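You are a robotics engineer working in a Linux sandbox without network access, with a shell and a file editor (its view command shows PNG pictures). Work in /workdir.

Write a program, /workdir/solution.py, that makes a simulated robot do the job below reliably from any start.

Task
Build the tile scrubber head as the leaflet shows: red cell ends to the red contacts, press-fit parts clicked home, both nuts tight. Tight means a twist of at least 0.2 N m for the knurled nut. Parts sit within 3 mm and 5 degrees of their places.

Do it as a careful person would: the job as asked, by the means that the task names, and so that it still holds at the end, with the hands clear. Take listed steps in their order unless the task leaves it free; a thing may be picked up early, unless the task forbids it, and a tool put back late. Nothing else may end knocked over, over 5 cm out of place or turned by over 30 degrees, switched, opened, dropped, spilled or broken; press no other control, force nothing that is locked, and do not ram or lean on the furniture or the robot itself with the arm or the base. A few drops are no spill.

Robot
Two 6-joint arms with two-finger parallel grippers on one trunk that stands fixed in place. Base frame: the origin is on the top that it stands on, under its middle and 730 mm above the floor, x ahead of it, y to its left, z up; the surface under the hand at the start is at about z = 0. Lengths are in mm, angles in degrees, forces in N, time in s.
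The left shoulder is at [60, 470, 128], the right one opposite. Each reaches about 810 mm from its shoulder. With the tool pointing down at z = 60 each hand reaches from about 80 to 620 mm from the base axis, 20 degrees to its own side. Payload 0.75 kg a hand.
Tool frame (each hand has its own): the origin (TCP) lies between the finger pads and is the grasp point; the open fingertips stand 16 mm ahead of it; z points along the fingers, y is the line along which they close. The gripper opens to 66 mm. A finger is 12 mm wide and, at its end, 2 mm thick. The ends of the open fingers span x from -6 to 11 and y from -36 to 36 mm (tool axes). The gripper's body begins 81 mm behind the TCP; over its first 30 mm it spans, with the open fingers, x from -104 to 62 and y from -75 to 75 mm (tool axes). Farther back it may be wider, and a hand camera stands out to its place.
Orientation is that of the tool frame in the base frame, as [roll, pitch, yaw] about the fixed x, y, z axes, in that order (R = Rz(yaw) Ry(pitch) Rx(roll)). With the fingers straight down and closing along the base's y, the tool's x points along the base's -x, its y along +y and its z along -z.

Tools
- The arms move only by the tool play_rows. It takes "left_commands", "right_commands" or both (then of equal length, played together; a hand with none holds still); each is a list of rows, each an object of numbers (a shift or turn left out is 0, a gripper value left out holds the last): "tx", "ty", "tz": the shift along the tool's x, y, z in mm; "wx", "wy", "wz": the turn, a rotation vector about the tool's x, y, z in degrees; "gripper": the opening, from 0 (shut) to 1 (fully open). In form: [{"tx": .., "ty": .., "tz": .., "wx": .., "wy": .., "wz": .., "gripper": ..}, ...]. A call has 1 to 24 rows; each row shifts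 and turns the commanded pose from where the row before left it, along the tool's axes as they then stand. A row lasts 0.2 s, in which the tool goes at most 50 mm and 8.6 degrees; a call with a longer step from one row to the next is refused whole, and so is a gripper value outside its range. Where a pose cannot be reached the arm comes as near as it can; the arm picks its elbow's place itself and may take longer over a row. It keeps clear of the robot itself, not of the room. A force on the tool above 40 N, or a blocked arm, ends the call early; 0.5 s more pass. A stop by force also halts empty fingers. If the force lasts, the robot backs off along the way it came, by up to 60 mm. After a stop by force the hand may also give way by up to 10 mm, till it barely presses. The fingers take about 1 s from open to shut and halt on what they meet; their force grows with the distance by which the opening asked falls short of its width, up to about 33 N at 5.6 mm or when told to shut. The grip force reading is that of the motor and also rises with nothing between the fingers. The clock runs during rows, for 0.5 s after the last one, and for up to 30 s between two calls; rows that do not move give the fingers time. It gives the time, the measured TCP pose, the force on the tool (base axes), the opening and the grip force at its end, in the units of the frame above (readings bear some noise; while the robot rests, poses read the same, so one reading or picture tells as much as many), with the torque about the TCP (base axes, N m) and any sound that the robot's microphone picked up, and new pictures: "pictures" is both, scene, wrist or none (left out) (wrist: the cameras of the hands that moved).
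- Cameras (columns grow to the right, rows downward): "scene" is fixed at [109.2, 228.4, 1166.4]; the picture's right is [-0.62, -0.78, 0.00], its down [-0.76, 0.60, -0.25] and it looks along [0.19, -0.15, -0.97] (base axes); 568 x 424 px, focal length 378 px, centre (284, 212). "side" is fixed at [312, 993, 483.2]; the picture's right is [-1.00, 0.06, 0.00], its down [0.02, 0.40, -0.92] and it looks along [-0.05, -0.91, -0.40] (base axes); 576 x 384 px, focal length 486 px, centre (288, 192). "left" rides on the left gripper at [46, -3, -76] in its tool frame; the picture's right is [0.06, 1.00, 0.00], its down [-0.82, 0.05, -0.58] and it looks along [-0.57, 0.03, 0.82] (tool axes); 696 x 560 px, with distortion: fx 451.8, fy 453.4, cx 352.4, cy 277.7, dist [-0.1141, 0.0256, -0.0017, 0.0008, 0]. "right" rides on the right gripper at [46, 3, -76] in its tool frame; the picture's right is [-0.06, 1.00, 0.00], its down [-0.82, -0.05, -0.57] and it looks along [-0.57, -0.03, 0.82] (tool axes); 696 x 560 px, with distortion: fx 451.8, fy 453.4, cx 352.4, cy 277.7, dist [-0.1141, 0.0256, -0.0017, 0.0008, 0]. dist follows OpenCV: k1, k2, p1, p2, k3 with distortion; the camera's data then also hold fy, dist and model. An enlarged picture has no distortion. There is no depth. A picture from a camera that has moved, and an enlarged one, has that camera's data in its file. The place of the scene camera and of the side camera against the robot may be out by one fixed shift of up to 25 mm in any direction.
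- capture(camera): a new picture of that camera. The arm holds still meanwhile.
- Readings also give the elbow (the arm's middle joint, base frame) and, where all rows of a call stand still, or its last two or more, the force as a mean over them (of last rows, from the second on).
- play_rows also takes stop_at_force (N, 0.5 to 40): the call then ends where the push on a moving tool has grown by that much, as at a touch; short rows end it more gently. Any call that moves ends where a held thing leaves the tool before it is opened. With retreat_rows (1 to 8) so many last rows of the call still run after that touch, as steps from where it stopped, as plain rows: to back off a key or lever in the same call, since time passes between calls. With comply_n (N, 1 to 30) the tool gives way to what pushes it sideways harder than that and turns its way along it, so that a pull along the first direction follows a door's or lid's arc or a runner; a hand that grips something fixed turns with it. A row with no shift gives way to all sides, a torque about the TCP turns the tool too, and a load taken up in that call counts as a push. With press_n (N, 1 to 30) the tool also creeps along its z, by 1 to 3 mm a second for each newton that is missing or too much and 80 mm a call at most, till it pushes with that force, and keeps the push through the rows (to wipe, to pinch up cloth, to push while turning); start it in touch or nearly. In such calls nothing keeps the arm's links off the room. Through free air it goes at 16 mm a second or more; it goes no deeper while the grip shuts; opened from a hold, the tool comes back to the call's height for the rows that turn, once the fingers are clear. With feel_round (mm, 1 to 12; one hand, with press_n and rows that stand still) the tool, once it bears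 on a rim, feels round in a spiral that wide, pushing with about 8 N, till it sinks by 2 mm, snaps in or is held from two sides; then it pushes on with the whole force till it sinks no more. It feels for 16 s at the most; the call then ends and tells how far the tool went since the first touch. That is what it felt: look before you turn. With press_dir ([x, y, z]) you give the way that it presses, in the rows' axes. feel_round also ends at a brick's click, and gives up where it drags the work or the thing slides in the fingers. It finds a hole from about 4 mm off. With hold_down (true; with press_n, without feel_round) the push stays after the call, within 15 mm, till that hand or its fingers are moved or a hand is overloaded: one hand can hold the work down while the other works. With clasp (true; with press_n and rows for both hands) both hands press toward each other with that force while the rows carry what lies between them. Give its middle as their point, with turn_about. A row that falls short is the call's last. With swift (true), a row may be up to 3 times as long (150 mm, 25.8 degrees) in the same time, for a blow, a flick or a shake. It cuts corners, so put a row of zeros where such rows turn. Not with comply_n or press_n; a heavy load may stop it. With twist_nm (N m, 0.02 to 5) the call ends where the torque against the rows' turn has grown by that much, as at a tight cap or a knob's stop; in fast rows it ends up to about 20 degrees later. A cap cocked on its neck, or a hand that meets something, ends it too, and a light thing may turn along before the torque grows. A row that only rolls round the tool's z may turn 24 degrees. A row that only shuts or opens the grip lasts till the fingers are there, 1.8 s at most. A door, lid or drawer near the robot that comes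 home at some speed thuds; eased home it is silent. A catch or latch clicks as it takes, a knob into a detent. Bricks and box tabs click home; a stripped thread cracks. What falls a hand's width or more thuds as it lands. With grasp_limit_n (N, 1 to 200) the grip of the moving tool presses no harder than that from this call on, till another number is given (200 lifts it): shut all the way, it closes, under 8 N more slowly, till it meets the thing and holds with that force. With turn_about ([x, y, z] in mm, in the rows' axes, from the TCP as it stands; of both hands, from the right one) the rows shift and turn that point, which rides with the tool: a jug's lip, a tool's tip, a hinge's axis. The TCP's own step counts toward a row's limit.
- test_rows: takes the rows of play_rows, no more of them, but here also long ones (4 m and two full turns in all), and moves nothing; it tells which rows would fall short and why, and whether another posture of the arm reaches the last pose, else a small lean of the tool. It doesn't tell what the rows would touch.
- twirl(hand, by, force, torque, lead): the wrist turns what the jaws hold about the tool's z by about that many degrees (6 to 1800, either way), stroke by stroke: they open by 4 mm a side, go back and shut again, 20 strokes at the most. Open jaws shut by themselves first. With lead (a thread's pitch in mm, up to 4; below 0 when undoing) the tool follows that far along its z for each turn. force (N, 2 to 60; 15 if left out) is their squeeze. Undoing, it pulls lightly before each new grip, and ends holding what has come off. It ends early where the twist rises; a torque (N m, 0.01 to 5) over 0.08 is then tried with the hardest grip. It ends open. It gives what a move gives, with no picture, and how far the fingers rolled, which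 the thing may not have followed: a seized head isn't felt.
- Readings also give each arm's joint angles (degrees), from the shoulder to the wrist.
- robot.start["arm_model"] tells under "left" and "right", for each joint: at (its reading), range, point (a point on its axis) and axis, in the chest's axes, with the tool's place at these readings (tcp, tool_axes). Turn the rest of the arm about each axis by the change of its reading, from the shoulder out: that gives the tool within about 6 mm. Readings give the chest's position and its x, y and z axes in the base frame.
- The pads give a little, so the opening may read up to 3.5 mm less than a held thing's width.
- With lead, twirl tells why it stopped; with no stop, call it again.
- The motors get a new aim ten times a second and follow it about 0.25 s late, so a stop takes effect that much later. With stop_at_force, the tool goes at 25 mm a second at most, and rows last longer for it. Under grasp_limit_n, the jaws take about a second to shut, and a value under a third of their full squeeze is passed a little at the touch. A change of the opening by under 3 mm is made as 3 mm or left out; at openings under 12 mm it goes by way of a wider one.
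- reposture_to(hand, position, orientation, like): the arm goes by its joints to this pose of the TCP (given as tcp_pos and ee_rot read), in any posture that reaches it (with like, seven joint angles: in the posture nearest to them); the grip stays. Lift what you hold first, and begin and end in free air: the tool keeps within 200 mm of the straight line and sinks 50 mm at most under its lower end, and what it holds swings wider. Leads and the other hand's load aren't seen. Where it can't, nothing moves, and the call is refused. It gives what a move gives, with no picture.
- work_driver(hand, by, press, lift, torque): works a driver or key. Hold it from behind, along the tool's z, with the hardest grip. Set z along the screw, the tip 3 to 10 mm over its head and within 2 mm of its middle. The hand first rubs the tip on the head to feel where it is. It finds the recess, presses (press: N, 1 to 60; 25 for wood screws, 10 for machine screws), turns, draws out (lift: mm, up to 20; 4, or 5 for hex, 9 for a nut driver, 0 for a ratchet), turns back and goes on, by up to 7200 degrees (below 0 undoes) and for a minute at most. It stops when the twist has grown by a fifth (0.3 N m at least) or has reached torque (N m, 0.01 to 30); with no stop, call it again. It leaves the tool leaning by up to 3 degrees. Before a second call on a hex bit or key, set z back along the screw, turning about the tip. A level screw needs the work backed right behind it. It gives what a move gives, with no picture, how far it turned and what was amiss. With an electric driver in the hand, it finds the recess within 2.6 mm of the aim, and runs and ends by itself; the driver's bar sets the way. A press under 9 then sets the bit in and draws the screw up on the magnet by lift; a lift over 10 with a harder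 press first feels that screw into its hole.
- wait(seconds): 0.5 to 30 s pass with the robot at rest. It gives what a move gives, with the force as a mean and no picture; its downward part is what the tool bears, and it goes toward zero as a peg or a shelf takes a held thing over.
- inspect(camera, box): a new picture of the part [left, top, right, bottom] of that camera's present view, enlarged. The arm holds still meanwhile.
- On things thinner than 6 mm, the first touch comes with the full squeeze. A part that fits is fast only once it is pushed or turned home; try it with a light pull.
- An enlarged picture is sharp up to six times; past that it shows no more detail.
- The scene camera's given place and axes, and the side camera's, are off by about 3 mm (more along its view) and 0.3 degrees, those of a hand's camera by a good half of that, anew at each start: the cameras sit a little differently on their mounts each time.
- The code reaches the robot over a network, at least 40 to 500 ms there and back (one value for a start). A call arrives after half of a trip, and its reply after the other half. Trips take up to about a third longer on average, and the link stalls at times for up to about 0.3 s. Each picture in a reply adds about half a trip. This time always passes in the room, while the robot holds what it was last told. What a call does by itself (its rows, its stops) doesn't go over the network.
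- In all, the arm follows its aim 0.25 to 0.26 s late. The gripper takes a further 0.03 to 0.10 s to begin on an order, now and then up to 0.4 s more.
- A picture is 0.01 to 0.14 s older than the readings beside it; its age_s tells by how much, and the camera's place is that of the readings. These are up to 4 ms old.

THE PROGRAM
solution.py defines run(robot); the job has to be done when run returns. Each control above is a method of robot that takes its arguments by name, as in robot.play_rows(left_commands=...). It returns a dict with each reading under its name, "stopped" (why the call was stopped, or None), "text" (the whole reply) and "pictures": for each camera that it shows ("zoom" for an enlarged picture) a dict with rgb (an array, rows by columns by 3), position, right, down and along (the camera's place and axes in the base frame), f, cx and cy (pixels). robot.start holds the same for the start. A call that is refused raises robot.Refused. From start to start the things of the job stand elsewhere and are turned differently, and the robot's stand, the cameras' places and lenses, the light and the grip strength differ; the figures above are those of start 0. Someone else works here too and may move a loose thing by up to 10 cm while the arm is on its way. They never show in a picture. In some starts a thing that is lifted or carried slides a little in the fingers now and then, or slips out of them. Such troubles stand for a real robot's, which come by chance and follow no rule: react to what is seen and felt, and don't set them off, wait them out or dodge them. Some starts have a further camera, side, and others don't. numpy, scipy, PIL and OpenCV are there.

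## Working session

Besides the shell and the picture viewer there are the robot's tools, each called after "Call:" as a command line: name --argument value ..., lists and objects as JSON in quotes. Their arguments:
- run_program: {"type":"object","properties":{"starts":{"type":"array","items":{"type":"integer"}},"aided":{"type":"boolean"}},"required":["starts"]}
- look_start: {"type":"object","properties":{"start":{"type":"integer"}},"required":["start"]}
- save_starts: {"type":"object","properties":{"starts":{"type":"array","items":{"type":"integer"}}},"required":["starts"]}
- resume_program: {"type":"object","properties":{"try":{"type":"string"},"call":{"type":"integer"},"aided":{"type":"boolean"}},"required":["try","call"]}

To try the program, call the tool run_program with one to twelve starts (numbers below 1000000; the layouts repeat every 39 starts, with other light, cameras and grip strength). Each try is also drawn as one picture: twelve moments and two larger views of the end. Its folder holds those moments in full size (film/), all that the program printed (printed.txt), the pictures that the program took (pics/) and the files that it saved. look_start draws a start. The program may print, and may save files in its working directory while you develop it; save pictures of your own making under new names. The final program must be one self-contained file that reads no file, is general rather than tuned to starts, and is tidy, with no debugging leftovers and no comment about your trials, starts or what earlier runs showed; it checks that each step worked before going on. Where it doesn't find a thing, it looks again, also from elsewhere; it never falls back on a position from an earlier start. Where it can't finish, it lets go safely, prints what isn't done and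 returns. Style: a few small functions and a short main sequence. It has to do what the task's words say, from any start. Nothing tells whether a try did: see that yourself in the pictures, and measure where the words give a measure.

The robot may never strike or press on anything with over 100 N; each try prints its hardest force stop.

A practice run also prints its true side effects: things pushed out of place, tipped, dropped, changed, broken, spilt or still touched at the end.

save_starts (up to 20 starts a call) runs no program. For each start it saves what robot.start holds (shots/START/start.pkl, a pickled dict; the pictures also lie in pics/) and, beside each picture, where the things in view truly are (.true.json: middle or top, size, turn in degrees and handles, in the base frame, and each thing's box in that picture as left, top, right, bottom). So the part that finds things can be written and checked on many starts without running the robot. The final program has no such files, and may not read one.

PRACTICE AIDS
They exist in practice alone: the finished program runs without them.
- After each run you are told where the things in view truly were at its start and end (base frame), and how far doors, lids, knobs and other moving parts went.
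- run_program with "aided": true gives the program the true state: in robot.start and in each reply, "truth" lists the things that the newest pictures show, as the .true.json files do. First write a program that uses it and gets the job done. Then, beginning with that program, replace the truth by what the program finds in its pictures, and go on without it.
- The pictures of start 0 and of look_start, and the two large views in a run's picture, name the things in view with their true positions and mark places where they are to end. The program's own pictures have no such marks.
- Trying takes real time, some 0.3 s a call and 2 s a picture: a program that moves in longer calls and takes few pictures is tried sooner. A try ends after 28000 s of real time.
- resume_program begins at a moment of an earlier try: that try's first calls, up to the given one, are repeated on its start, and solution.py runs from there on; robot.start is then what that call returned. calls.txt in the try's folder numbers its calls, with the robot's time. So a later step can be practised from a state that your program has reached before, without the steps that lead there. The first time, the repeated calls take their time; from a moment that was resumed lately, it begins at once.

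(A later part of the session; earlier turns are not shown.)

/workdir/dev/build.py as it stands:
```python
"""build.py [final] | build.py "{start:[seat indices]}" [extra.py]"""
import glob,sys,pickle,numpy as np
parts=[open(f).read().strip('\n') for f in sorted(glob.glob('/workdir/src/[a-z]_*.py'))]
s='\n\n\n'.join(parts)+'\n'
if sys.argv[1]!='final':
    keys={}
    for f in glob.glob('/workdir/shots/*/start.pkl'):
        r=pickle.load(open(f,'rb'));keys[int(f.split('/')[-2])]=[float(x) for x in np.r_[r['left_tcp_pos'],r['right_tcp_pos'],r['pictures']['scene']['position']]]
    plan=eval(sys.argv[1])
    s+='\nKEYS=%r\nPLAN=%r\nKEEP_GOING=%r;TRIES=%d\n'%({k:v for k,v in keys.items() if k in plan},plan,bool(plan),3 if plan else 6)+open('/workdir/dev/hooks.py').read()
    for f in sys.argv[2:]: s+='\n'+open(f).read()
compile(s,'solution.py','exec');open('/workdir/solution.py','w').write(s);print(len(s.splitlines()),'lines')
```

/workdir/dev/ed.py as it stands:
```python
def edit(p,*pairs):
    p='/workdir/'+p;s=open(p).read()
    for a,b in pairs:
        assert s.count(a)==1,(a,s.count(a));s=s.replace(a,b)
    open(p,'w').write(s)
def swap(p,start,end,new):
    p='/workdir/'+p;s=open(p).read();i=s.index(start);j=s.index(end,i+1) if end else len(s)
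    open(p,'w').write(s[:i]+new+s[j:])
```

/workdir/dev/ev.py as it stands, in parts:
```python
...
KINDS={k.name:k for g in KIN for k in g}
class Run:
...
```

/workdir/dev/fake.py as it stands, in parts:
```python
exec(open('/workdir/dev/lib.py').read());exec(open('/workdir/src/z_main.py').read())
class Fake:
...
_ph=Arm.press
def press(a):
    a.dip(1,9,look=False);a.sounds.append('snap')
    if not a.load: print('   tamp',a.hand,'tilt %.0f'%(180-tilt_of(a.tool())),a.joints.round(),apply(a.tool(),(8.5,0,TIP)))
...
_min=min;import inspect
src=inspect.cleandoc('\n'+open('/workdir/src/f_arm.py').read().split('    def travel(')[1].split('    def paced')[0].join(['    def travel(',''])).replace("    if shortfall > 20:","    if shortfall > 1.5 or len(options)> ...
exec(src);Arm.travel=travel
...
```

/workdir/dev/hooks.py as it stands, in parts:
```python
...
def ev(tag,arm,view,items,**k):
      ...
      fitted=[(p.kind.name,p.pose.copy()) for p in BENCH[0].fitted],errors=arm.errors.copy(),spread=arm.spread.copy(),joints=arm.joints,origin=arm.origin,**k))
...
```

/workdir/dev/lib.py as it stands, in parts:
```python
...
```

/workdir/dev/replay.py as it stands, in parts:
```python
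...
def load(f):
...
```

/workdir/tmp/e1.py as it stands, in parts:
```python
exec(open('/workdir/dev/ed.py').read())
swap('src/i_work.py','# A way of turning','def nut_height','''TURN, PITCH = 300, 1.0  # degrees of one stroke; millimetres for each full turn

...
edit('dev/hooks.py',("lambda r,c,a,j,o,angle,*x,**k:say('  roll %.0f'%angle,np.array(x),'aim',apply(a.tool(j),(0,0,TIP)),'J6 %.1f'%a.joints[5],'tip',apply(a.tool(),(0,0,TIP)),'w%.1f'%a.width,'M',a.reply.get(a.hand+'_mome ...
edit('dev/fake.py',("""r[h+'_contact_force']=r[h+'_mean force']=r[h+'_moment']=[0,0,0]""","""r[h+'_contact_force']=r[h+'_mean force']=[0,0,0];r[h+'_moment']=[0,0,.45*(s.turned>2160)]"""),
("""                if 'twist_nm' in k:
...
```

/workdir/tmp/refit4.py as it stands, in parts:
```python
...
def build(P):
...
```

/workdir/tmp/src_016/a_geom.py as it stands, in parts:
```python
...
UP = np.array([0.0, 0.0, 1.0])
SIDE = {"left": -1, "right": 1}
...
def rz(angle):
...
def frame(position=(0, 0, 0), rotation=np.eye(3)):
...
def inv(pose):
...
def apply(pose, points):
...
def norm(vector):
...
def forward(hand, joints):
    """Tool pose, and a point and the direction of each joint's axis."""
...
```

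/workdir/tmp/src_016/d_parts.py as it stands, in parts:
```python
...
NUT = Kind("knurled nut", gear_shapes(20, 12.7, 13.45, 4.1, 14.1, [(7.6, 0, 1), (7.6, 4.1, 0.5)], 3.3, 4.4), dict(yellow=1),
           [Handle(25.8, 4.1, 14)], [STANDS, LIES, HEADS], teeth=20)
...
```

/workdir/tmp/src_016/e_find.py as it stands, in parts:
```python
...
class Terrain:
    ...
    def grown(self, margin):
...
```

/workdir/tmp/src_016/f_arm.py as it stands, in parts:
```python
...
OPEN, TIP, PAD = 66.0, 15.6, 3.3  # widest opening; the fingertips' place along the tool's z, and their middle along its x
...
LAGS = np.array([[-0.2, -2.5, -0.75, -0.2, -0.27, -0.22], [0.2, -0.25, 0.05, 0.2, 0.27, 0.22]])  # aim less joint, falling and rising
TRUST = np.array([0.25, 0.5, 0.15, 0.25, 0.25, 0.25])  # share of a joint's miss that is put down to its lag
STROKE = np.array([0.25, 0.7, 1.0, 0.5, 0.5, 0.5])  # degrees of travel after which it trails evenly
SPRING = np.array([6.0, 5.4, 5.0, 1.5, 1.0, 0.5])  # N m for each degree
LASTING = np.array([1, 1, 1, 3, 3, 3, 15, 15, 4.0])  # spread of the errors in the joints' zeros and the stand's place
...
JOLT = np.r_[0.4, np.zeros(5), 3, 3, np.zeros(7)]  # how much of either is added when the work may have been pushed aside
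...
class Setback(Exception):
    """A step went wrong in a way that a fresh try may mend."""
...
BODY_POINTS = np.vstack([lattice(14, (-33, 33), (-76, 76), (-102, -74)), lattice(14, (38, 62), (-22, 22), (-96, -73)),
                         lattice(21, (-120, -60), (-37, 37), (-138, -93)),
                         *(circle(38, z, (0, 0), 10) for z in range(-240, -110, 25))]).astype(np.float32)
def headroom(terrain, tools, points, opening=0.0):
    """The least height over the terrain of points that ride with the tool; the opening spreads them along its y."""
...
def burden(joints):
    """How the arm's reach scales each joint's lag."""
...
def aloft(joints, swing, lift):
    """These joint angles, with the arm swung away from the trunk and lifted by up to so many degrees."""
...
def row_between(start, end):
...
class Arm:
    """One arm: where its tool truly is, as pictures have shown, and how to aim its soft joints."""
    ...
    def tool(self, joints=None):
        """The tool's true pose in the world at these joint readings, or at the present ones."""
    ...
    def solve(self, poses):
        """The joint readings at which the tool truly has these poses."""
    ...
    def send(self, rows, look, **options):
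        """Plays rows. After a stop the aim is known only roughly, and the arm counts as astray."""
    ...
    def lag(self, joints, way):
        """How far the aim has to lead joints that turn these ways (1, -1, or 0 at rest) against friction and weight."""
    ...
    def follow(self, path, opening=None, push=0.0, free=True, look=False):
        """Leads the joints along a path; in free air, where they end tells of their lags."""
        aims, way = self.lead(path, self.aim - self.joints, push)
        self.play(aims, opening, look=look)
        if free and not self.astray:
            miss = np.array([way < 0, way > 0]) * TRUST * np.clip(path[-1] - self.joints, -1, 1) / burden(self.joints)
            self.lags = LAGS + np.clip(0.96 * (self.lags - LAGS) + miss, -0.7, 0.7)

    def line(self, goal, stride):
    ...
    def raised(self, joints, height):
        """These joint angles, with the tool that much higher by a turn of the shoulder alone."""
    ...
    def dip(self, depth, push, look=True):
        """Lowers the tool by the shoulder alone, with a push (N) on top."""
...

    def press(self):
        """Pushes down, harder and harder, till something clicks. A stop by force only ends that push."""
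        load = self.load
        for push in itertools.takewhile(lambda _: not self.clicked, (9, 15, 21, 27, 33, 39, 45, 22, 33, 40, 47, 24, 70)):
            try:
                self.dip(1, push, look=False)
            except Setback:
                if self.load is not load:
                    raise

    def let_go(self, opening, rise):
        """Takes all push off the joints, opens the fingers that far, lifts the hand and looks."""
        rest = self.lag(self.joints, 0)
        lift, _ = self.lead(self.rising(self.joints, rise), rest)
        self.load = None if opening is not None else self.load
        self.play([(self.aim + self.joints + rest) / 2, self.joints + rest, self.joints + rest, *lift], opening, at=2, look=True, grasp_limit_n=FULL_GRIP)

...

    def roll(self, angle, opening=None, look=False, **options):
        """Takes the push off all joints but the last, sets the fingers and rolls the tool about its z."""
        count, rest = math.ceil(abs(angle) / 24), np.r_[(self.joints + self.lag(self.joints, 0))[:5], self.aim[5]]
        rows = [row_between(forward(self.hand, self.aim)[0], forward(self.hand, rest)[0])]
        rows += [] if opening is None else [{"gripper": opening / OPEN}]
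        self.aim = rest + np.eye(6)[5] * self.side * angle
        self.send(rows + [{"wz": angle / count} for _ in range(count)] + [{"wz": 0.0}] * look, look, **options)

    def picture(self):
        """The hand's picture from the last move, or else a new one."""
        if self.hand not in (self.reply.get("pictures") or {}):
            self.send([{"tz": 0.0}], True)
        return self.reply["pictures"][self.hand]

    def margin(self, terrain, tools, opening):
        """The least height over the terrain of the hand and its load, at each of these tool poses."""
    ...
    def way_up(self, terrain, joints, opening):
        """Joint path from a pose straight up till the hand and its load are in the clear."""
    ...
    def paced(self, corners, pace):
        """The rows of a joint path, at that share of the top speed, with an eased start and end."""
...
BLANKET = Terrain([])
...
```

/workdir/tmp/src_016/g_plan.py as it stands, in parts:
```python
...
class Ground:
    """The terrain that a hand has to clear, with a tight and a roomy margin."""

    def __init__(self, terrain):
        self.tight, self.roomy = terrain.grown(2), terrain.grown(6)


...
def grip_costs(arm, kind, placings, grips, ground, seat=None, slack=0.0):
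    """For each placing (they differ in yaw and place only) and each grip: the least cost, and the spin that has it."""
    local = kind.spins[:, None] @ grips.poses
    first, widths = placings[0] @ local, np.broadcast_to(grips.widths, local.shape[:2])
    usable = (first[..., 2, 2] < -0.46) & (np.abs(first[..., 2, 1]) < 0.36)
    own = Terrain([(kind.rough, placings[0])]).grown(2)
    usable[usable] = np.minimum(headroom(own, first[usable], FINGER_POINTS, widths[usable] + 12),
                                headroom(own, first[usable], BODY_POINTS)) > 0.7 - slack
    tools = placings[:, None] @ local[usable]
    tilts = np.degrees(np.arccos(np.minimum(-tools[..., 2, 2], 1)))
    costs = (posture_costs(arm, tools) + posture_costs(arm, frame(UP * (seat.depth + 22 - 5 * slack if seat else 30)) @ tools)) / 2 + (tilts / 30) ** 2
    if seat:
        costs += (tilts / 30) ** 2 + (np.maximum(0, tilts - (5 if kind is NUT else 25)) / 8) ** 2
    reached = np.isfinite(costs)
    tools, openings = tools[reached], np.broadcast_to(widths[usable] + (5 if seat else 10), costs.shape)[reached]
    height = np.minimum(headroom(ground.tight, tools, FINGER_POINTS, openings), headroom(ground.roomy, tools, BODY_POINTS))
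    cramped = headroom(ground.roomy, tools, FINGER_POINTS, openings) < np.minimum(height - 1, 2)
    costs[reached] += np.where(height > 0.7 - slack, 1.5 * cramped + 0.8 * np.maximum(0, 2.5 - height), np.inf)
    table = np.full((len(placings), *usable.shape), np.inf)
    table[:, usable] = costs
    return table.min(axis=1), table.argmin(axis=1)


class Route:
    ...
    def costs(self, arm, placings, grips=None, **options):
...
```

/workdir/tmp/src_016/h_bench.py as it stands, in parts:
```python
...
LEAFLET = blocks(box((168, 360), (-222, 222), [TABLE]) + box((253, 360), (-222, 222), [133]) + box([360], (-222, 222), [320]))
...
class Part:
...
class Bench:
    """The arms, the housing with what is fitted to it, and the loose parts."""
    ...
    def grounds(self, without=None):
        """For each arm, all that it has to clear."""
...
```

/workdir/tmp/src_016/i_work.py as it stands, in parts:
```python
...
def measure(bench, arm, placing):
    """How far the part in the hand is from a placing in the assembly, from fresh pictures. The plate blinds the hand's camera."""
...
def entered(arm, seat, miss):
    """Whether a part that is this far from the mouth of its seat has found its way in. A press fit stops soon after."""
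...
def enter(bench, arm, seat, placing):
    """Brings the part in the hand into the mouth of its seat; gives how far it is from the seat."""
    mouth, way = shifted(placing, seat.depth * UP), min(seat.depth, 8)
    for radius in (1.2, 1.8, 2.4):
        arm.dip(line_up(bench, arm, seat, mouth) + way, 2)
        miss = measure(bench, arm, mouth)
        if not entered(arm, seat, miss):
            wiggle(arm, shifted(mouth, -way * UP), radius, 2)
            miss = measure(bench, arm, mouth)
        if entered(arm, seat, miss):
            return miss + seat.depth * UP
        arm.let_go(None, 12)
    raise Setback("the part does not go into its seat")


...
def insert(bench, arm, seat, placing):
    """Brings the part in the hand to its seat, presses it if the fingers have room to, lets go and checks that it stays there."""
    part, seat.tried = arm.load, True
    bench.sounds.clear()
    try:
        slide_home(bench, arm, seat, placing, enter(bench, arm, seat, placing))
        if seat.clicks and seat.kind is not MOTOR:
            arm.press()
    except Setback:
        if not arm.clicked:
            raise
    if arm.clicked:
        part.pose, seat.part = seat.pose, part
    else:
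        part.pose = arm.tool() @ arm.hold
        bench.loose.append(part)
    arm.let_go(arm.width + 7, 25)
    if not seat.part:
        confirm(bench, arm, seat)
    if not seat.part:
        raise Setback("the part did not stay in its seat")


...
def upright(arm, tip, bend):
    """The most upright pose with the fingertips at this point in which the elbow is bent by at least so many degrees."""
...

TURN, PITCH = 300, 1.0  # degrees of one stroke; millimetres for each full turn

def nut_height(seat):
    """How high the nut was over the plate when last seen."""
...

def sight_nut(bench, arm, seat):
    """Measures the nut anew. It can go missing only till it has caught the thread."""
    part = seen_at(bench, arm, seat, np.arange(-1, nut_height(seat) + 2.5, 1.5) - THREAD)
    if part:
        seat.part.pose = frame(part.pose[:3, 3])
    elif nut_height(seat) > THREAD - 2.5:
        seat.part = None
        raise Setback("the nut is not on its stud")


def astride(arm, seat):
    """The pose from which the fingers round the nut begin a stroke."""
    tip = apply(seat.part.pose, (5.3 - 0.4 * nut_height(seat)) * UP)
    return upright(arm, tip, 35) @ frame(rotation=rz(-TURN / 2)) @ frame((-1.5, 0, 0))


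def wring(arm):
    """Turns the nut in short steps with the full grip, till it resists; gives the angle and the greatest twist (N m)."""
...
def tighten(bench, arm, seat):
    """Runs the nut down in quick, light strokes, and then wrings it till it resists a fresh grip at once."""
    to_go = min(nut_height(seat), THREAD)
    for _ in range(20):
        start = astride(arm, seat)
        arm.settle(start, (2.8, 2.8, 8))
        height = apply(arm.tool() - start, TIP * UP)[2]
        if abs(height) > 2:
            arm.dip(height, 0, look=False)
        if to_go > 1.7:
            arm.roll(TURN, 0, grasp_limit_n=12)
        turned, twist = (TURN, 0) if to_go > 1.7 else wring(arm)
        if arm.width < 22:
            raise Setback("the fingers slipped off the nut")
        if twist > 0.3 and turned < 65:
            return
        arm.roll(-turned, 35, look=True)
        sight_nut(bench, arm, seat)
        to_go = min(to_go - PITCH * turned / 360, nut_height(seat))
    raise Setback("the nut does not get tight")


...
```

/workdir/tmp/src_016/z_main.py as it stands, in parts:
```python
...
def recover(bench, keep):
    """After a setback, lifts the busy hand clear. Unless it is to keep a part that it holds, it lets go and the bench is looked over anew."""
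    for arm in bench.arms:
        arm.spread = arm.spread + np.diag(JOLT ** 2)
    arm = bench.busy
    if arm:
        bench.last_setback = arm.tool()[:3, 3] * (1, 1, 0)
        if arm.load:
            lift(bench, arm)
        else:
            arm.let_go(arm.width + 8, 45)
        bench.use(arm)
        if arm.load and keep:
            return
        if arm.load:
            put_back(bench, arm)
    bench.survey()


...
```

```bash
cd /workdir && awk '$1>=58 && $1<=110' runs/016_start8/trace.txt | cut -c1-200 | head -60
```

```text
  58  158.9   dip 1.0 push 15 went [ 0.1  0.2 -0. ] F [ 7.4  9.5 19.6]
  59  159.9   dip 1.0 push 21 went [-0.  -0.3 -2.4] F [-1.8 -4.3 14.5]
  60  161.1 HEARD snap
  60  161.1   dip 1.0 push 27 went [-0.1  0.1 -1.1] F [ 4.8  3.3 23.3]
  61  164.1   let go 40 w39.8
  61  164.1 PART 2 motor cpu 31
  64  178.7   sight motor True T m1.31 s0.54 tilt 90 [148.6 348.3  13.8] moved [ 0.4 -1.5 -0.2] turned 0 arm [ 0.3  0.3  0.7  0.1 -0.   0. ]
  64  178.7  grip left w28 tooltilt 45 q [  -3.   26.  103.   66.   47. -112.]
  65  184.0   sight motor True  m1.49 s0.58 tilt 90 [148.4 347.8  14.1] moved [-0.2 -0.5  0.3] turned -0 arm [-0.1 -0.1 -0.3 -0.1  0.  -0. ]
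  66  185.3   fingers 38 -> 38.0 tip [156.1 339.2  29.7]
  68  188.7   stroke from [2.3 0.3 3.3] to [-0.  -0.5  1.1] [ 0.2 -0.2 -0.2]
  69  190.0   fingers 0 -> 26.4 tip [151.9 337.8  10.2]
  70  192.3   let go None w26.4
  70  192.3   hold s0.58 e71 slid [-0.1  0.  -0.2  0.3 -0.2  0.3] at [155.5 328.1  31.7] ax [-26.4  50.9] F [ 1.2  0.6 -9.4] w26.4
  70  192.3   flipped e30 
  70  192.3  place STAGE tilt 0 tooltilt 45 q [ 87.  43.  76. -27.  95. -44.]
  70  192.3 SETBACK in set_down there is no clear way for the arm
  71  195.6   let go None w26.4
  71  195.6 PART 2 motor cpu 37
  71  195.6  place STAGE tilt 0 tooltilt 45 q [ 87.  43.  76. -27.  95. -44.]
  71  195.6 SETBACK in set_down there is no clear way for the arm
  72  199.4   let go None w26.4
  73  201.5   hold s0.58 e68 slid [-0.  -0.1 -0.1  0.1 -0.1  0.1] at [158.6 328.2  24. ] ax [-26.4  50.8] F [1.5 0.9 3.9] w26.4
  75  206.5   let go 40 w40.4
  88  212.2 survey origin [403.5  -1.2  17. ] missing [] inside [] scene moved [ 0.5  0.5  0.  -0.  -0.   0.2]
  88  212.2 PART 2 motor cpu 55
  89  238.4   sight motor True T m1.28 s0.55 tilt 90 [149.1 348.   13.9] moved [-0.5 -0.5 -0.1] turned 0 arm [ 0.2 -0.2  0.2  0.1 -0.  -0. ]
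  89  238.4  grip left w28 tooltilt 45 q [  -3.   26.  103.   66.   47. -112.]
  90  241.5   sight motor True  m1.47 s0.58 tilt 90 [149.2 347.3  14.1] moved [ 0.1 -0.7  0.2] turned -0 arm [-0.1  0.  -0.4 -0.   0.  -0. ]
  91  242.7   fingers 38 -> 37.6 tip [155.7 340.1  32.1]
  93  246.3   stroke from [3.  0.1 2.7] to [-0.2 -0.5  1.5] [-0.1  0.1 -0.5]
  94  247.4   fingers 0 -> 26.4 tip [152.7 338.6  10.8]
  95  249.7   let go None w26.4
  95  249.7   hold s0.59 e72 slid [ 0.2  0.1 -0.3 -0.1 -0.2 -0.1] at [155.7 327.9  30.8] ax [-26.6  50.7] F [ 0.4 -0.7 -9.2] w26.4
  95  249.7   flipped e33 
  95  249.7  place STAGE tilt 0 tooltilt 45 q [ 80.  52.  57. -13. 113. -29.]
  97  257.2   hold s0.62 e72 slid [ 0.1 -0.   0.2  0.1  0.3  0.1] at [-209.8   59.7   -5.2] ax [-0.1 -0.3] F [-2.   9.5  1.6] w26.4
  99  262.2   let go 40 w40.4
 100  265.2   sight motor True T m1.55 s0.73 tilt 0 [-213.6   56.7    5.2] moved [-1.6 -3.3 -0.3] turned 0 arm [ 0.  -0.7  4.2 -0.5 -0.2 -0. ]
 100  265.2  grip left w28 tooltilt 7 q [ 74.  26.  92.   1.  70. -33.]
 101  268.4   sight motor True  m1.31 s0.63 tilt 0 [-213.8   57.2    5.4] moved [-0.1  0.4  0.2] turned 0 arm [ 0.1  0.   0.7 -0.  -0.  -0. ]
 102  269.6   fingers 38 -> 37.6 tip [-212.    58.1   30.1]
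 104  272.5   fingers 0 -> 26.4 tip [-215.3   57.     6.5]
 105  275.0   let go None w26.4
 105  275.0   hold s0.57 e53 slid [ 1.9  0.4 -1.2 -0.7  0.1 -0.1] at [-215.9   61.5    3.5] ax [-0.3 -0.5] F [ 0.7 -1.5 -9.2] w26.4
 105  275.0   flipped e23 
 105  275.0  place SEAT tooltilt 7 q [  52.   46.   51.   -2.   80. -130.]
 106  279.9   register True s0.62 e410 [-0.3  0.1 -1.4  0.3  0.4 -0.1]
 106  279.9   hold s0.64 e73 slid [ 0.  -0.2 -0.   0.3  0.1  0. ] at [26.8 17.1 35. ] ax [-0.1  0. ] F [-8.6 10.2 -1.2] w26.4
 106  279.9   off [-0.1 -0.9  7.8]
 106  279.9  lined up h 7.8
 107  283.3   dip 15.8 push 2 went [ -0.3   1.5 -14.8] F [ 0.8 -1.9  4.3]
 107  283.3   register True s0.60 e363 [-0.  -0.3 -0.1 -0.1  0.1  0.1]
 107  283.3   hold s0.55 e39 slid [-0.2 -0.  -0.2  0.  -0.4  0. ] at [25.8 19.  20.2] ax [ 1.  -0.9] F [ 0.8 -1.9  4.3] w26.4
 107  283.3   off [-0.7  0.6 -7. ]
 108  285.8   register True s0.55 e236 [-0.   0.3 -0.4  0.1  0.1  0. ]
 108  285.8   hold s0.56 e41 slid [-0.   0.  -0.2 -0.1 -0.2 -0. ] at [26.2 18.5  7.1] ax [ 0.2 -0.3] F [ 14.6 -18.3   3.4] w26.4
 108  285.8   off [-0.6  0.4 -0.1]
 109  289.1   let go 33 w33.6
 109  289.1   register True s0.61 e373 [-0.4  0.4 -0.3  0.1  0.1  0. ]
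```

```bash
cd /workdir && cat > tmp/t13.py <<'E'
__name__='x'
exec(open('/workdir/dev/ev.py').read())
R=Run('016:8');e=[e for e in R.events if e['call']==70 and e['tag']=='hold'][-1];h=e['hand'];kind=KINDS[e['items'][0][0]];hold=inv(e['tool'])@e['items'][0][1]
s=[e for e in R.events if e['tag']=='sight' and e['call']==65][-1]
a=Arm.__new__(Arm);a.hand=h;a.side=SIDE[h];a.errors=e['errors'];a.origin=e['origin'];a.joints=e['joints'];a.hold=hold;a.load=Part(kind,np.eye(4));a.width=26.4
b=Bench.__new__(Bench);b.arms=[a];b.origin=e['origin'];b.seats=[];b.loose=[Part(KINDS[n],p) for n,p in s['loose']]
import pickle
b.leaflet=LEAFLET,pickle.load(open('/workdir/tmp/survey8.pkl','rb'))[0]
print(b.leaflet[1][:3,3])
ter=b.grounds()[a].roomy
goal=a.raised(np.array([87.,43,76,-27,95,-44]),12)
up,down=a.way_up(ter,a.joints,26.4),a.way_up(ter,goal,26.4)[::-1]
print(up[-1],down[0])
for swing,lift in itertools.product((0,8,18,32),(0,10,21,36,50)):
    corners=[up[-1],aloft(up[-1],swing,lift),aloft(down[0],swing,lift),down[0]]
    path=a.paced(corners,.3);tools=np.array([a.tool(j) for j in path])
    room=np.minimum(a.margin(ter,tools,26.4),a.margin(BLANKET,tools,26.4)).clip(-80)
    wanted=[room[end]+.3*norm(tools[:,:3,3]-tools[end,:3,3])+.3*norm(path-path[end]) for end in (0,-1)]
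    sf=np.minimum(np.minimum(*wanted),22)-room;i=sf.argmax()
    print(swing,lift,'%.0f'%sf[i],i,len(path),path[i].round(),tools[i,:3,3].round(),'room %.0f'%room[i],headroom(ter,tools[i],BODY_POINTS).round())
E
python3 tmp/t13.py 2>&1 | tail -24 | cut -c1-200
```

```text
[ 0. -5.  0.]
[  -2.85   23.99  101.83   61.77   49.18 -106.42] [ 87.    32.92  66.87 -28.94 109.85 -53.54]
0 0 58 23 58 [ 31.  27.  89.  28.  72. -86.] [ -5. 161.  33.] room -36 35.0
0 10 24 58 66 [ 86.  23.  67. -27. 109. -54.] [-214.   59.  202.] room -80 -500.0
0 21 51 61 74 [ 87.  12.  67. -29. 110. -54.] [-222.   82.  279.] room -80 -580.0
0 36 74 66 84 [ 87.   3.  67. -29. 110. -54.] [-222.  115.  340.] room -80 -494.0
0 50 74 71 89 [ 87.   3.  67. -29. 110. -54.] [-222.  115.  340.] room -80 -494.0
8 0 57 22 60 [ 28.  27.  88.  27.  72. -86.] [  9. 178.  33.] room -35 26.0
8 10 5 63 66 [ 86.  31.  67. -29. 110. -54.] [-211.   51.  147.] room -80 -415.0
8 21 6 70 73 [ 86.  31.  67. -29. 110. -54.] [-215.   50.  149.] room -80 -411.0
8 36 19 78 84 [ 85.  25.  67. -29. 110. -54.] [-209.   58.  189.] room -80 -520.0
8 50 33 80 89 [ 85.  20.  67. -29. 110. -54.] [-207.   68.  228.] room -80 -475.0
18 0 58 14 64 [ 15.  26.  93.  39.  64. -93.] [ 68. 234.  34.] room -36 49.0
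18 10 5 65 68 [ 85.  32.  67. -29. 110. -54.] [-207.   52.  142.] room -80 -421.0
18 21 6 71 74 [ 86.  31.  67. -29. 110. -54.] [-211.   52.  147.] room -80 -415.0
18 36 5 82 85 [ 86.  31.  67. -29. 110. -54.] [-214.   51.  149.] room -80 -412.0
18 50 6 87 90 [ 86.  31.  67. -29. 110. -54.] [-215.   50.  150.] room -80 -411.0
32 0 58 14 66 [ 14.  26.  92.  37.  66. -92.] [ 71. 245.  34.] room -36 50.0
32 10 5 68 71 [ 85.  32.  67. -29. 110. -54.] [-206.   52.  140.] room -80 -424.0
32 21 5 74 77 [ 85.  32.  67. -29. 110. -54.] [-209.   52.  144.] room -80 -418.0
32 36 5 84 87 [ 86.  31.  67. -29. 110. -54.] [-211.   51.  147.] room -80 -414.0
32 50 5 89 92 [ 86.  31.  67. -29. 110. -54.] [-213.   51.  148.] room -80 -412.0
```

```bash
cd /workdir && grep -n "class Terrain" -A36 src/b_shape.py | cut -c1-200; grep -n "^NUT" -B1 -A3 src/d_parts.py | cut -c1-220; grep -n "THREAD" src/d_parts.py | head -3 | cut -c1-200
```

```text
131-BUSHES.solid(box((-15, 15), (-5, 5), (0, 24)))
132:NUT = Kind("knurled nut", gear_shapes(20, 12.7, 13.45, 4.1, 14.1, [(7.6, 0, 1), (7.6, 4.1, 0.5)], 3.3, 4.4), dict(yellow=1),
133-           [Handle(25.8, 4.1, 14)], [STANDS, LIES, HEADS], teeth=20)
134-DISC = Kind("driving disc", Shape(2.5).turned([(54.3, 0, 0.5), (54.3, 5, 1), (19.6, 5, 0.7), (19.6, 16, 1)]).ring(6.75, 16.01),
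135-            dict(dark=1), [Handle(39.5, 5, 16)], [STANDS])
6:SOLE, SHAFT_TOP, THREAD = RIM + 0.4, BOSS + 50, 6.0
165:            *seats_of(NUT, STUDS, SOLE + 4 + THREAD, RIM + 17.3),
```

```bash
cd /workdir && awk '/PART 12/{p=1} p' runs/016_start15/trace.txt | grep -v "register\|hold s" | cut -c1-170 | sed -n 1,90p
```

```text
 350  800.2 PART 12 knurled nut cpu 91
 353  815.4   sight knurled nut True T m2.38 s0.79 tilt 0 [  10.  -339.     7.3] moved [ 1.3 -1.   0.2] turned 0 arm [-0.3 -0.5 -2.2 -0.2  0.2  0. ]
 353  815.4  grip right w26 tooltilt 15 q [  16.   18.  106.   11.   67. -140.]
 354  818.6   sight knurled nut True  m2.35 s0.78 tilt 0 [  10.3 -339.     7.3] moved [ 0.3 -0.   0. ] turned 0 arm [-0.2 -0.4 -1.8 -0.1  0.1  0. ]
 355  819.8   fingers 36 -> 35.7 tip [   9.  -338.7   16. ]
 357  822.0   fingers 0 -> 24.1 tip [   9.7 -338.3    6. ]
 358  824.2   let go None w24.1
 358  824.2   flipped e23 
 358  824.2  place SEAT tooltilt 14 q [52. 50. 35. -2. 81.  4.]
 359  829.6   off [-0.3  0.6  9.3]
 359  829.6  lined up h 9.3
 360  833.9   dip 16.2 push 2 went [ -1.   -0.1 -11.6] F [ 2.2  3.5 11.9]
 360  833.9   off [-1.1  0.1 -2.5]
 361  839.1   wiggle
 361  839.1   off [-0.3  0.8 -2.6]
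 362  842.4   let go None w24.1
 363  844.4   off [ 0.5 -0.5  4.8]
 363  844.4  lined up h 4.8
 364  847.9   dip 11.7 push 2 went [-0.3 -0.6 -7.4] F [-17.4 -21.4  -0.6]
 364  847.9   off [ 0.1 -1.3 -2.5]
 365  851.0 STOPPED stopped in row 7 (right hand): the force on the tool passed its limit at 40 N (the reading
 365  851.0 SETBACK in wiggle stopped in row 7 (right hand): the force on the tool passed its limit at 40 N (the reading
 366  853.5   let go None w24.1
 370  862.9 PART 12 knurled nut cpu 101
 370  862.9  place SEAT tooltilt 14 q [52. 49. 36. -3. 80.  4.]
 372  870.9   off [ 3.5 -0.  15.9]
 373  873.9   stroke from [ 3.5 -0.1 10.9] to [ 0.4 -0.5 -2.3] [-0.2  0.2 -0.1]
 373  873.9   off [0.2 0.1 2.5]
 373  873.9  lined up h 2.5
 374  876.6   dip 9.4 push 2 went [-0.4  0.1 -5.3] F [ 8.4 10.4 15.3]
 374  876.6   off [-0.1  0.1 -2.7]
 375  881.2   wiggle
 375  881.2   off [ 1.6 -0.3 -4.2]
 376  884.6   let go None w24.1
 377  887.1   off [ 0.1 -1.6  5.5]
 378  889.8   stroke from [-0.  -1.9  0.5] to [ 0.1 -0.1 -3.4] [-0.6  0.3  0.2]
 378  889.8   off [-0.   0.2  1.5]
 378  889.8  lined up h 1.5
 379  892.8   dip 8.4 push 2 went [-0.6 -0.5 -4. ] F [-12.4 -15.6   0.9]
 379  892.8   off [-0.6 -0.6 -2.7]
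 380  897.4   wiggle
 380  897.4   off [ 1.7 -0.3 -4.3]
 381  900.6   let go None w24.1
 382  903.2   off [-0.2 -1.5 10. ]
 383  905.8   stroke from [-0.4 -1.7  5. ] to [-0.3 -1.3  0.3] [-0.7  0.6  0. ]
 383  905.8   off [-0.1 -1.   5. ]
 383  905.8  lined up h 5.0
 384  908.8   dip 11.9 push 2 went [-1.  -1.2 -7.5] F [-11.9 -15.5   3.7]
 384  908.8   off [-1.2 -2.4 -2.6]
 385  911.8 STOPPED stopped in row 7 (right hand): the force on the tool passed its limit at 40 N (the reading
 385  911.8 SETBACK in wiggle stopped in row 7 (right hand): the force on the tool passed its limit at 40 N (the reading
 386  914.3   let go None w24.1
 393  932.8   let go 38 w38.1
 406  936.6 survey origin [393.7  12.5  17. ] missing [] inside [] scene moved [-0.8  1.7 -0.  -0.  -0.  -0.4]
 406  936.6 PART 12 knurled nut cpu 118
 407  947.2   sight knurled nut True T m2.41 s0.80 tilt 0 [   8.1 -338.7    7.3] moved [0.3 0.4 0.2] turned 0 arm [-0.2 -0.4 -2.1 -0.2  0.2  0. ]
 407  947.2  grip right w26 tooltilt 15 q [  17.   17.  107.   11.   66. -140.]
 408  950.4   sight knurled nut True  m2.34 s0.78 tilt 0 [   8.8 -339.2    7.2] moved [ 0.7 -0.6 -0.1] turned 0 arm [ 0.1 -0.1 -0.6 -0.1 -0.   0. ]
 409  951.6   fingers 36 -> 36.0 tip [   7.5 -336.3   17.3]
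 411  954.6   stroke from [1.1 0.6 2.2] to [ 0.6 -0.   0.3] [ 0.2 -0.   0.3]
 412  955.6   fingers 0 -> 24.1 tip [   7.4 -338.9    5.7]
 413  957.9   let go None w24.1
 413  957.9   flipped e22 
 413  957.9  place SEAT tooltilt 14 q [52. 49. 37. -2. 79.  4.]
 414  963.1   off [-1.7  1.   8.3]
 415  965.9   stroke from [-1.9  0.7  3.3] to [-1.1 -0.7 -6. ] [-1.2  1.1  0.2]
 415  965.9   off [-0.8 -0.4 -0.8]
 415  965.9  lined up h -0.8
 416  968.2   dip 6.1 push 2 went [ 2.   0.  -2.3] F [-11.3 -14.6   0.4]
 416  968.2   off [ 1.2 -0.5 -3.6]
 417  970.6   off [ 2.1 -0.5  1. ]
 418  974.6   let go 31 w31.1
 418  974.6   SEEN s0.72 e72 [ 2.3 -0.7 -1.7  0.   0.3  0. ]
 423  995.1   SEEN s0.72 e58 [ 1.3 -0.6 -1.2  1.1  0.1 -0. ]
 424  997.5   stroke from [ 1.1 -0.7 15.6] to [-1.2  2.6 -3.1] [0.5 0.4 0.2]
 425  999.4   stroke from [-1.2  2.6 -3.1] to [ 0.6  1.5 -6. ] [ 0.2  0.  -0. ]
 426 1001.0   dip -6.0 push 0 went [-1.   0.6  0.9] F [ 19.4 -23.4   3.3]
 427 1005.8 STOPPED stopped in row 15 (left hand): the held thing left the tool; the commanded pose is now the
 427 1005.8 SETBACK in roll stopped in row 15 (left hand): the held thing left the tool; the commanded pose is now the
 428 1009.2   let go 16 w16.1
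 444 1016.4 survey origin [393.7  12.5  17. ] missing [] inside [] scene moved [-0.8  0.6 -0.  -0.   0.   0.4]
 444 1016.4 PART 12 knurled nut cpu 130
 446 1032.8   SEEN s0.74 e60 [ 0.6 -0.6 -2.3  1.4 -0.3  0. ]
 447 1035.4   stroke from [ 1.3 -2.8 12.6] to [-1.2  0.3 -4. ] [ 0.4  0.4 -0.2]
 448 1037.0   dip -4.0 push 0 went [ 0.4  0.5 -0.4] F [-1.9  1.9 -7.2]
 449 1042.6 STOPPED stopped in row 15 (left hand): the held thing left the tool; the commanded pose is now the
 449 1042.6 SETBACK in roll stopped in row 15 (left hand): the held thing left the tool; the commanded pose is now the
 450 1046.0   let go 8 w8.0
 466 1053.4 survey origin [393.7  12.5  17. ] missing [] inside [] scene moved [ 0.1 -0.2 -0.  -0.   0.  -0.1]
 466 1053.4 PART 12 knurled nut cpu 135
```

```bash
cd /workdir && cat > tmp/e17.py <<'E'
exec(open('/workdir/dev/ed.py').read())
edit('src/f_arm.py',
("SPRING = np.array(", "FOLDING = np.array([0, -0.5, 1, 0, -0.5, 0])  # the joint motion that draws the tool in toward the shoulder\nSPRING = np.array("),
('''        """Leads the joints along a path; in free air, where they end tells of their lags."""
''','''        """Leads the joints along a path. In free air, where they end tells of their lags, and how the aim has drifted in reach."""
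'''),
('''            miss = np.array([way < 0, way > 0]) * TRUST * np.clip(path[-1] - self.joints, -1, 1) / burden(self.joints)
            self.lags = LAGS + np.clip(0.96 * (self.lags - LAGS) + miss, -0.7, 0.7)
''','''            miss = path[-1] - self.joints
            drift = np.interp(self.joints[2], (40, 75), (0.35, 0.05)) * FOLDING * (miss.clip(-1.5, 1.5) @ FOLDING) / (FOLDING @ FOLDING)
            trailing = np.array([way < 0, way > 0]) * TRUST * np.clip(miss - drift, -1, 1) / burden(self.joints)
            self.aim, self.lags = self.aim - drift, LAGS + np.clip(0.96 * (self.lags - LAGS) + trailing, -0.7, 0.7)
'''))
swap('src/f_arm.py','    def press(self):','    def let_go(','''    def press(self, pushes):
        """Pushes down with one force (N) after the other, till something clicks. A stop by force only ends that push."""
        load = self.load
        for push in itertools.takewhile(lambda _: not self.clicked, pushes):
            try:
                self.dip(1, push or 20, look=False)
                if not push and not self.clicked:
                    self.send([{"tz": 0.0}] * 15, False, press_n=30, press_dir=(-self.tool()[2, :3]).tolist())
                    self.aim, self.astray = self.joints, True
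            except Setback:
                if self.load is not load:
                    raise

''')
swap('src/f_arm.py','    def roll(self','    def picture(','''    def roll(self, angle, opening=None, look=False, **options):
        """Rolls the tool about its z; if the fingers are to be set first, the push is taken off the shoulder for that."""
        count, rows = math.ceil(abs(angle) / 24), []
        if opening is not None:
            rest = np.where(np.arange(6) == 1, self.joints + self.lag(self.joints, 0), self.aim)
            rows, self.aim = [row_between(forward(self.hand, self.aim)[0], forward(self.hand, rest)[0]), {"gripper": opening / OPEN}], rest
        self.aim = self.aim + np.eye(6)[5] * self.side * angle
        self.send(rows + [{"wz": angle / count} for _ in range(count)] + [{"wz": 0.0}] * look, look, **options)

''')
edit('src/g_plan.py',
('''    """The terrain that a hand has to clear, with a tight and a roomy margin."""''','''    """The terrain that a hand has to clear, with a tight, a roomy and a wide margin."""'''),
("self.tight, self.roomy = terrain.grown(2), terrain.grown(6)","self.tight, self.roomy, self.wide = (terrain.grown(margin) for margin in (2, 6, 16))"),
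("(np.maximum(0, tilts - (5 if kind is NUT else 25)) / 8) ** 2","(np.maximum(0, tilts - 25) / 8) ** 2 + (np.maximum(0, 50 - arm.solve(tools)[..., 2]) / 10) ** 2"),
('''    costs[reached] += np.where(height > 0.7 - slack, 1.5 * cramped + 0.8 * np.maximum(0, 2.5 - height), np.inf)
''','''    hemmed_in = headroom(ground.wide, tools, BODY_POINTS[::3]) < -100
    costs[reached] += np.where(height > 0.7 - slack, 1.5 * cramped + 4 * hemmed_in + 0.8 * np.maximum(0, 2.5 - height), np.inf)
'''))
edit('src/i_work.py',
('''        miss = measure(bench, arm, mouth)
        if not entered(arm, seat, miss):
''','''        first = miss = measure(bench, arm, mouth)
        if not entered(arm, seat, miss):
'''),
('''        if entered(arm, seat, miss):
            return miss''','''        if entered(arm, seat, miss) or miss[2] < min(first[2] - 1.2, -3.5):
            return miss'''),
("            arm.press()\n","            arm.press((9, 15, 21, 27, 33, 39))\n"),
("    arm.press()\n    arm.let_go(None, 24)","    arm.press((9, 15, 21, 27, 33, 39, 45, 22, 33, 40, 47, None, None, None, 24, 70))\n    arm.let_go(None, 24)"),
("TURN, PITCH = 300, 1.0","TURN, PITCH = 180, 1.0"),
('''    tip = apply(seat.part.pose, (5.3 - 0.4 * nut_height(seat)) * UP)
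    return upright(arm, tip, 35) @ frame(rotation=rz(-TURN / 2)) @ frame((-1.5, 0, 0))
''','''    over = upright(arm, apply(seat.part.pose, 9.1 * UP), 45)
    return over @ frame((5.6 + 0.4 * nut_height(seat)) * UP, rz(-TURN / 2)) @ frame((-3, 0, 0))
'''),
("    for _ in range(20):\n        start = astride","    for _ in range(30):\n        start = astride"),
('''        height = apply(arm.tool() - start, TIP * UP)[2]
        if abs(height) > 2:
            arm.dip(height, 0, look=False)
        if to_go > 1.7:
            arm.roll(TURN, 0, grasp_limit_n=12)
        turned, twist = (TURN, 0) if to_go > 1.7 else wring(arm)
''','''        for limit in (1.5, 4):
            height = apply(arm.tool() - start, TIP * UP)[2]
            if height > limit:
                arm.dip(height, 0, look=False)
        if to_go > 1:
            arm.roll(TURN, 0, grasp_limit_n=12)
        turned, twist = (TURN, 0) if to_go > 1 else wring(arm)
'''),
('''    """Measures the nut anew. It can go missing only till it has caught the thread."""''','''    """Measures the nut anew; False if it is not to be seen. It can go missing only till it has caught the thread."""'''),
('''        raise Setback("the nut is not on its stud")
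''','''        raise Setback("the nut is not on its stud")
    return part is not None
'''),
('''    sight_nut(bench, arm, seat)
    if nut_height(seat) > 1.5:
        raise Setback("the nut is stuck above the plate")
''','''    if not sight_nut(bench, arm, seat) or nut_height(seat) > 1.5:
        raise Setback("the nut is not seen to sit on the plate")
'''))
edit('src/z_main.py',
("        arm.spread = arm.spread + np.diag(JOLT ** 2)\n","        arm.spread, arm.astray = arm.spread + np.diag(JOLT ** 2), True\n"),
("tries=6","tries=8"))
edit('dev/build.py',("3 if plan else 6","4 if plan else 8"))
edit('dev/fake.py',("def press(a):","def press(a,p):"))
E
python3 tmp/e17.py && grep -n "class Terrain" -A40 src/*.py | cut -c1-190 | head -50
```

```text
src/e_find.py:3:class Terrain:
src/e_find.py-4-    """The height of everything over the table, on a grid of millimetres."""
src/e_find.py-5-    CORNER, CELLS = np.array([-520, -700]), np.array([880, 1400])
src/e_find.py-6-
src/e_find.py-7-    def __init__(self, pieces, under=None):
src/e_find.py-8-        self.heights = np.full(self.CELLS, TABLE, np.float32) if under is None else under.heights.copy()
src/e_find.py-9-        for shape, pose in pieces:
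src/e_find.py-10-            planes, starts = shape.planes
src/e_find.py-11-            for solid, faces in zip(shape.solids, np.split(planes, starts[1:])):
src/e_find.py-12-                normals = faces[:, :3] @ pose[:3, :3].T
src/e_find.py-13-                self.raise_to(apply(pose, solid), normals, faces[:, 3] - normals @ pose[:3, 3])
src/e_find.py-14-
src/e_find.py-15-    def raise_to(self, corners, normals, offsets):
src/e_find.py-16-        low, high = self.cells(corners.min(axis=0)), self.cells(corners.max(axis=0)) + 1
src/e_find.py-17-        x, y = np.ogrid[low[0]:high[0], low[1]:high[1]]
src/e_find.py-18-        top, bottom = np.full(high - low, np.inf), np.full(high - low, -np.inf)
src/e_find.py-19-        for (a, b, c), offset in zip(normals, offsets):
src/e_find.py-20-            z = -(a * (x + self.CORNER[0]) + b * (y + self.CORNER[1]) + offset) / (c if abs(c) > 1e-4 else 1e-4)
src/e_find.py-21-            top, bottom = (np.minimum(top, z), bottom) if c > -1e-4 else (top, np.maximum(bottom, z))
src/e_find.py-22-        patch = self.heights[low[0]:high[0], low[1]:high[1]]
src/e_find.py-23-        np.maximum(patch, top, out=patch, where=top >= bottom, casting="unsafe")
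src/e_find.py-24-
src/e_find.py-25-    def cells(self, points):
src/e_find.py-26-        return np.clip(points[..., :2] - self.CORNER + 0.5, 0, self.CELLS - 1).astype(np.int32)
src/e_find.py-27-
src/e_find.py-28-    def grown(self, margin):
src/e_find.py-29-        wider = Terrain([], self)
src/e_find.py-30-        wider.heights = cv2.dilate(self.heights, cv2.getStructuringElement(cv2.MORPH_ELLIPSE, (2 * margin + 1,) * 2))
src/e_find.py-31-        return wider
src/e_find.py-32-
src/e_find.py-33-    def clearance(self, points):
src/e_find.py-34-        """The least height over the terrain in each set of points."""
src/e_find.py-35-        cells = self.cells(points)
src/e_find.py-36-        return (points[..., 2] - self.heights[cells[..., 0], cells[..., 1]]).min(axis=-1)
src/e_find.py-37-
src/e_find.py-38-    def levels(self, point, radius):
src/e_find.py-39-        """The heights that are common round a point, the commonest first."""
src/e_find.py-40-        cells = self.cells(point + np.vstack([circle(radius * share, 0, (0, 0), 12) for share in (0.3, 0.7, 1.0)]))
src/e_find.py-41-        return [level for level, count in collections.Counter(self.heights[tuple(cells.T)].round()).most_common(3) if count > 1]
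src/e_find.py-42-
src/e_find.py-43-
```

```bash
cd /workdir && cat > tmp/e18.py <<'E'
exec(open('/workdir/dev/ed.py').read())
swap('src/f_arm.py','    def press(self','    def let_go(','''    def press(self, *pushes, steady=False):
        """Pushes down with one force (N) after the other till something clicks; steady, each grows slowly. A stop only ends that push."""
        load = self.load
        for push in itertools.takewhile(lambda _: not self.clicked, pushes):
            try:
                self.dip(1, push, look=False)
                if steady and not self.clicked:
                    self.send([{"tz": 0.0}] * 15, False, press_n=30, press_dir=(-self.tool()[2, :3]).tolist())
                    self.aim, self.astray = self.joints, True
            except Setback:
                if self.load is not load:
                    raise

''')
edit('src/i_work.py',("arm.press((9, 15, 21, 27, 33, 39))","arm.press(9, 15, 21, 27, 33, 39)"),
("    arm.press((9, 15, 21, 27, 33, 39, 45, 22, 33, 40, 47, None, None, None, 24, 70))\n","    arm.press(9, 15, 21, 27, 33, 39, 45, 22, 33, 40, 47)\n    arm.press(20, 20, 20, steady=True)\n    arm.press(24, 70)\n"))
edit('src/g_plan.py',("        self.tight, self.roomy, self.wide = (terrain.grown(margin) for margin in (2, 6, 16))\n","""        self.tight, self.roomy = terrain.grown(2), terrain.grown(6)

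    @functools.cached_property
    def wide(self):
        return self.roomy.grown(10)
"""))
edit('dev/fake.py',("def press(a,p):\n","def press(a,*p,**k):\n    if a.clicked: return\n"))
E
python3 tmp/e18.py && (python3 dev/fake.py 0 1 2 3 4 > tmp/f0.txt 2>&1 & python3 dev/fake.py 5 6 7 8 9 > tmp/f1.txt 2>&1; wait); grep -h -c . tmp/f0.txt tmp/f1.txt; grep -h -i "error\|setback\|RANGE\|ELBOW\|Trace\|START\|fail" tmp/f0.txt tmp/f1.txt | head -40; grep -h -A1 "pick knurled" tmp/f0.txt tmp/f1.txt | grep -v "^--" | cut -c1-150 | head -60
```

```text
285
229
START 0
START 1
START 2
START 3
START 4
START 5
START 6
  SETBACK motor min() iterable argument is empty
START 7
START 8
START 9
  pick knurled nut tilt 0 at [-157. -173.    7.]: right w26 tooltilt 0 inhand 0 q [ 60.  10. 116.  -0.  54. -45.] cost 0.4
     -> seat tooltilt 0 [  60.   43.   48.    0.   90. -135.] t=462 cpu 17
  pick knurled nut tilt 0 at [ -2. 434.   7.]: left w26 tooltilt 15 inhand 15 q [  -2.   12.  115.   13.   63. -135.] cost 1.4
     -> seat tooltilt 15 [51. 45. 44. -1. 76.  6.] t=591 cpu 19
  pick knurled nut tilt 180 at [-213.  140.  -10.]: left w26 tooltilt 38 inhand 142 q [ 76.  44.  72.  -7. 101. -10.] cost 34.7
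     -> stage tilt 90 tooltilt 52 [  62.   58.   50.   28.  117. -145.] t=500 cpu 17
  pick knurled nut tilt 90 at [-212.   90.   -4.]: left w26 tooltilt 60 inhand 30 q [ 96.  24. 125. -93.  53. 143.] cost 12.5
     -> seat tooltilt 30 [ 55.  30.  76.  21.  51. 135.] t=530 cpu 18
  pick knurled nut tilt 0 at [-146. -213.    7.]: right w26 tooltilt 15 inhand 15 q [ 48.   9. 119.   1.  67.   3.] cost 1.0
     -> seat tooltilt 15 [ 43.  40.  53.  11.  76. 132.] t=664 cpu 19
  pick knurled nut tilt 90 at [-176.   43.   -4.]: right w26 tooltilt 6 inhand 90 q [74. 50. 49. -2. 86. 75.] cost 20.1
     -> stage tilt 90 tooltilt 0 [ 77.  46.  57.  -0.  77. 107.] t=440 cpu 16
  pick knurled nut tilt 90 at [-212.   60.   -4.]: left w26 tooltilt 60 inhand 30 q [ 98.  22. 129. -93.  53. 146.] cost 12.7
     -> seat tooltilt 30 [  66.   22.   90.  -24.   47. -131.] t=473 cpu 17
  pick knurled nut tilt 90 at [-171. -320.   -4.]: right w26 tooltilt 9 inhand 90 q [ 51.  -5. 140.  -7.  52.  54.] cost 20.2
     -> stage tilt 90 tooltilt 0 [74. 24. 97. -0. 59. 44.] t=613 cpu 19
  pick knurled nut tilt 90 at [-212.  -60.   -4.]: right w26 tooltilt 60 inhand 30 q [ 97.  24. 126. -92.  53. 144.] cost 12.4
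     -> seat tooltilt 30 [  58.   39.   60.  -23.   60. -129.] t=634 cpu 20
  pick knurled nut tilt 0 at [-106.  151.    7.]: left w26 tooltilt 0 inhand 0 q [ 54.  16. 106.   0.  57.  72.] cost 0.3
     -> seat tooltilt 0 [  59.   42.   50.   -0.   89. -136.] t=455 cpu 16
  pick knurled nut tilt 180 at [-203. -236.  -10.]: right w26 tooltilt 38 inhand 142 q [ 71.  23. 110. -13.  82. -15.] cost 34.8
     -> stage tilt 90 tooltilt 52 [  61.   56.   54.   27.  115. -147.] t=593 cpu 18
  pick knurled nut tilt 90 at [-212.  -60.   -4.]: right w26 tooltilt 60 inhand 30 q [ 96.  23. 127. -94.  53. 145.] cost 12.7
     -> seat tooltilt 30 [ 45.  36.  66.  18.  53. 143.] t=623 cpu 18
  pick knurled nut tilt 0 at [-130. -137.    7.]: right w26 tooltilt 7 inhand 8 q [ 59.  14. 109.   1.  49.  -4.] cost 0.5
     -> seat tooltilt 7 [60. 40. 53.  0. 80. -0.] t=474 cpu 20
  pick knurled nut tilt 0 at [-96. 165.   7.]: left w26 tooltilt 15 inhand 15 q [ 47.   7. 122.  10.  38. -33.] cost 1.1
     -> seat tooltilt 15 [49. 44. 47. -1. 74.  5.] t=605 cpu 21
  pick knurled nut tilt 0 at [-142. -122.    7.]: right w26 tooltilt 0 inhand 0 q [ 61.  17. 106.  -0.  58.  64.] cost 0.3
     -> seat tooltilt 0 [  60.   41.   51.    0.   88. -135.] t=447 cpu 17
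  pick knurled nut tilt 0 at [-130.  137.    7.]: left w26 tooltilt 15 inhand 15 q [ 61.   8. 120.  -8.  38.  24.] cost 1.7
     -> seat tooltilt 15 [51. 46. 43. -2. 76.  6.] t=575 cpu 19
  pick knurled nut tilt 0 at [-148. -132.    7.]: right w26 tooltilt 0 inhand 0 q [ 61.  15. 108.  -0.  57. -67.] cost 0.3
     -> seat tooltilt 0 [  59.   42.   48.    0.   89. -136.] t=387 cpu 13
  pick knurled nut tilt 0 at [-108.  156.    7.]: left w26 tooltilt 22 inhand 23 q [ 64.  23.  99. -21.  71. -51.] cost 2.2
     -> seat tooltilt 23 [  55.   43.   50.  -15.   70. -137.] t=510 cpu 15
  pick knurled nut tilt 0 at [-130. -137.    7.]: right w26 tooltilt 0 inhand 0 q [ 55.   9. 117.   0.  54. 128.] cost 0.3
     -> seat tooltilt 0 [57. 32. 66.  0. 82. -3.] t=436 cpu 16
  pick knurled nut tilt 90 at [-173.  182.   -4.]: left w26 tooltilt 60 inhand 30 q [ 94.  26. 121. -66.  70. 136.] cost 12.2
     -> seat tooltilt 30 [ 46.  47.  45.  22.  67. 131.] t=565 cpu 17
  pick knurled nut tilt 0 at [-126. -127.    7.]: right w26 tooltilt 0 inhand 0 q [  58.   18.  104.   -0.   58. -131.] cost 0.4
     -> seat tooltilt 0 [  59.   43.   48.    0.   90. -136.] t=400 cpu 14
  pick knurled nut tilt 0 at [-140.  139.    7.]: left w26 tooltilt 22 inhand 22 q [ 63.  30.  88.  -8.  84. -19.] cost 2.0
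     -> seat tooltilt 23 [  55.   44.   48.  -15.   71. -137.] t=523 cpu 15
  pick knurled nut tilt 0 at [-130.  137.    7.]: left w26 tooltilt 0 inhand 0 q [ 56.  16. 107.  -0.  57.  43.] cost 0.3
     -> seat tooltilt 0 [  58.   41.   51.    0.   88. -137.] t=436 cpu 16
  pick knurled nut tilt 0 at [-157. -146.    7.]: left w26 tooltilt 23 inhand 22 q [  77.   51.   48.  -15.   63. -138.] cost 2.1
     -> seat tooltilt 23 [  54.   42.   52.  -15.   69. -138.] t=569 cpu 18
```

```bash
cd /workdir && cp -r src tmp/src_017 && python3 dev/build.py "{15:[8,9,10,11,12],18:[8,9,10,11,12],5:[8,9,10,11,12],7:[8,9,10,11,12],3:[8,9,10,11,12],1:[2,7]}"
```

```text
2225 lines
```

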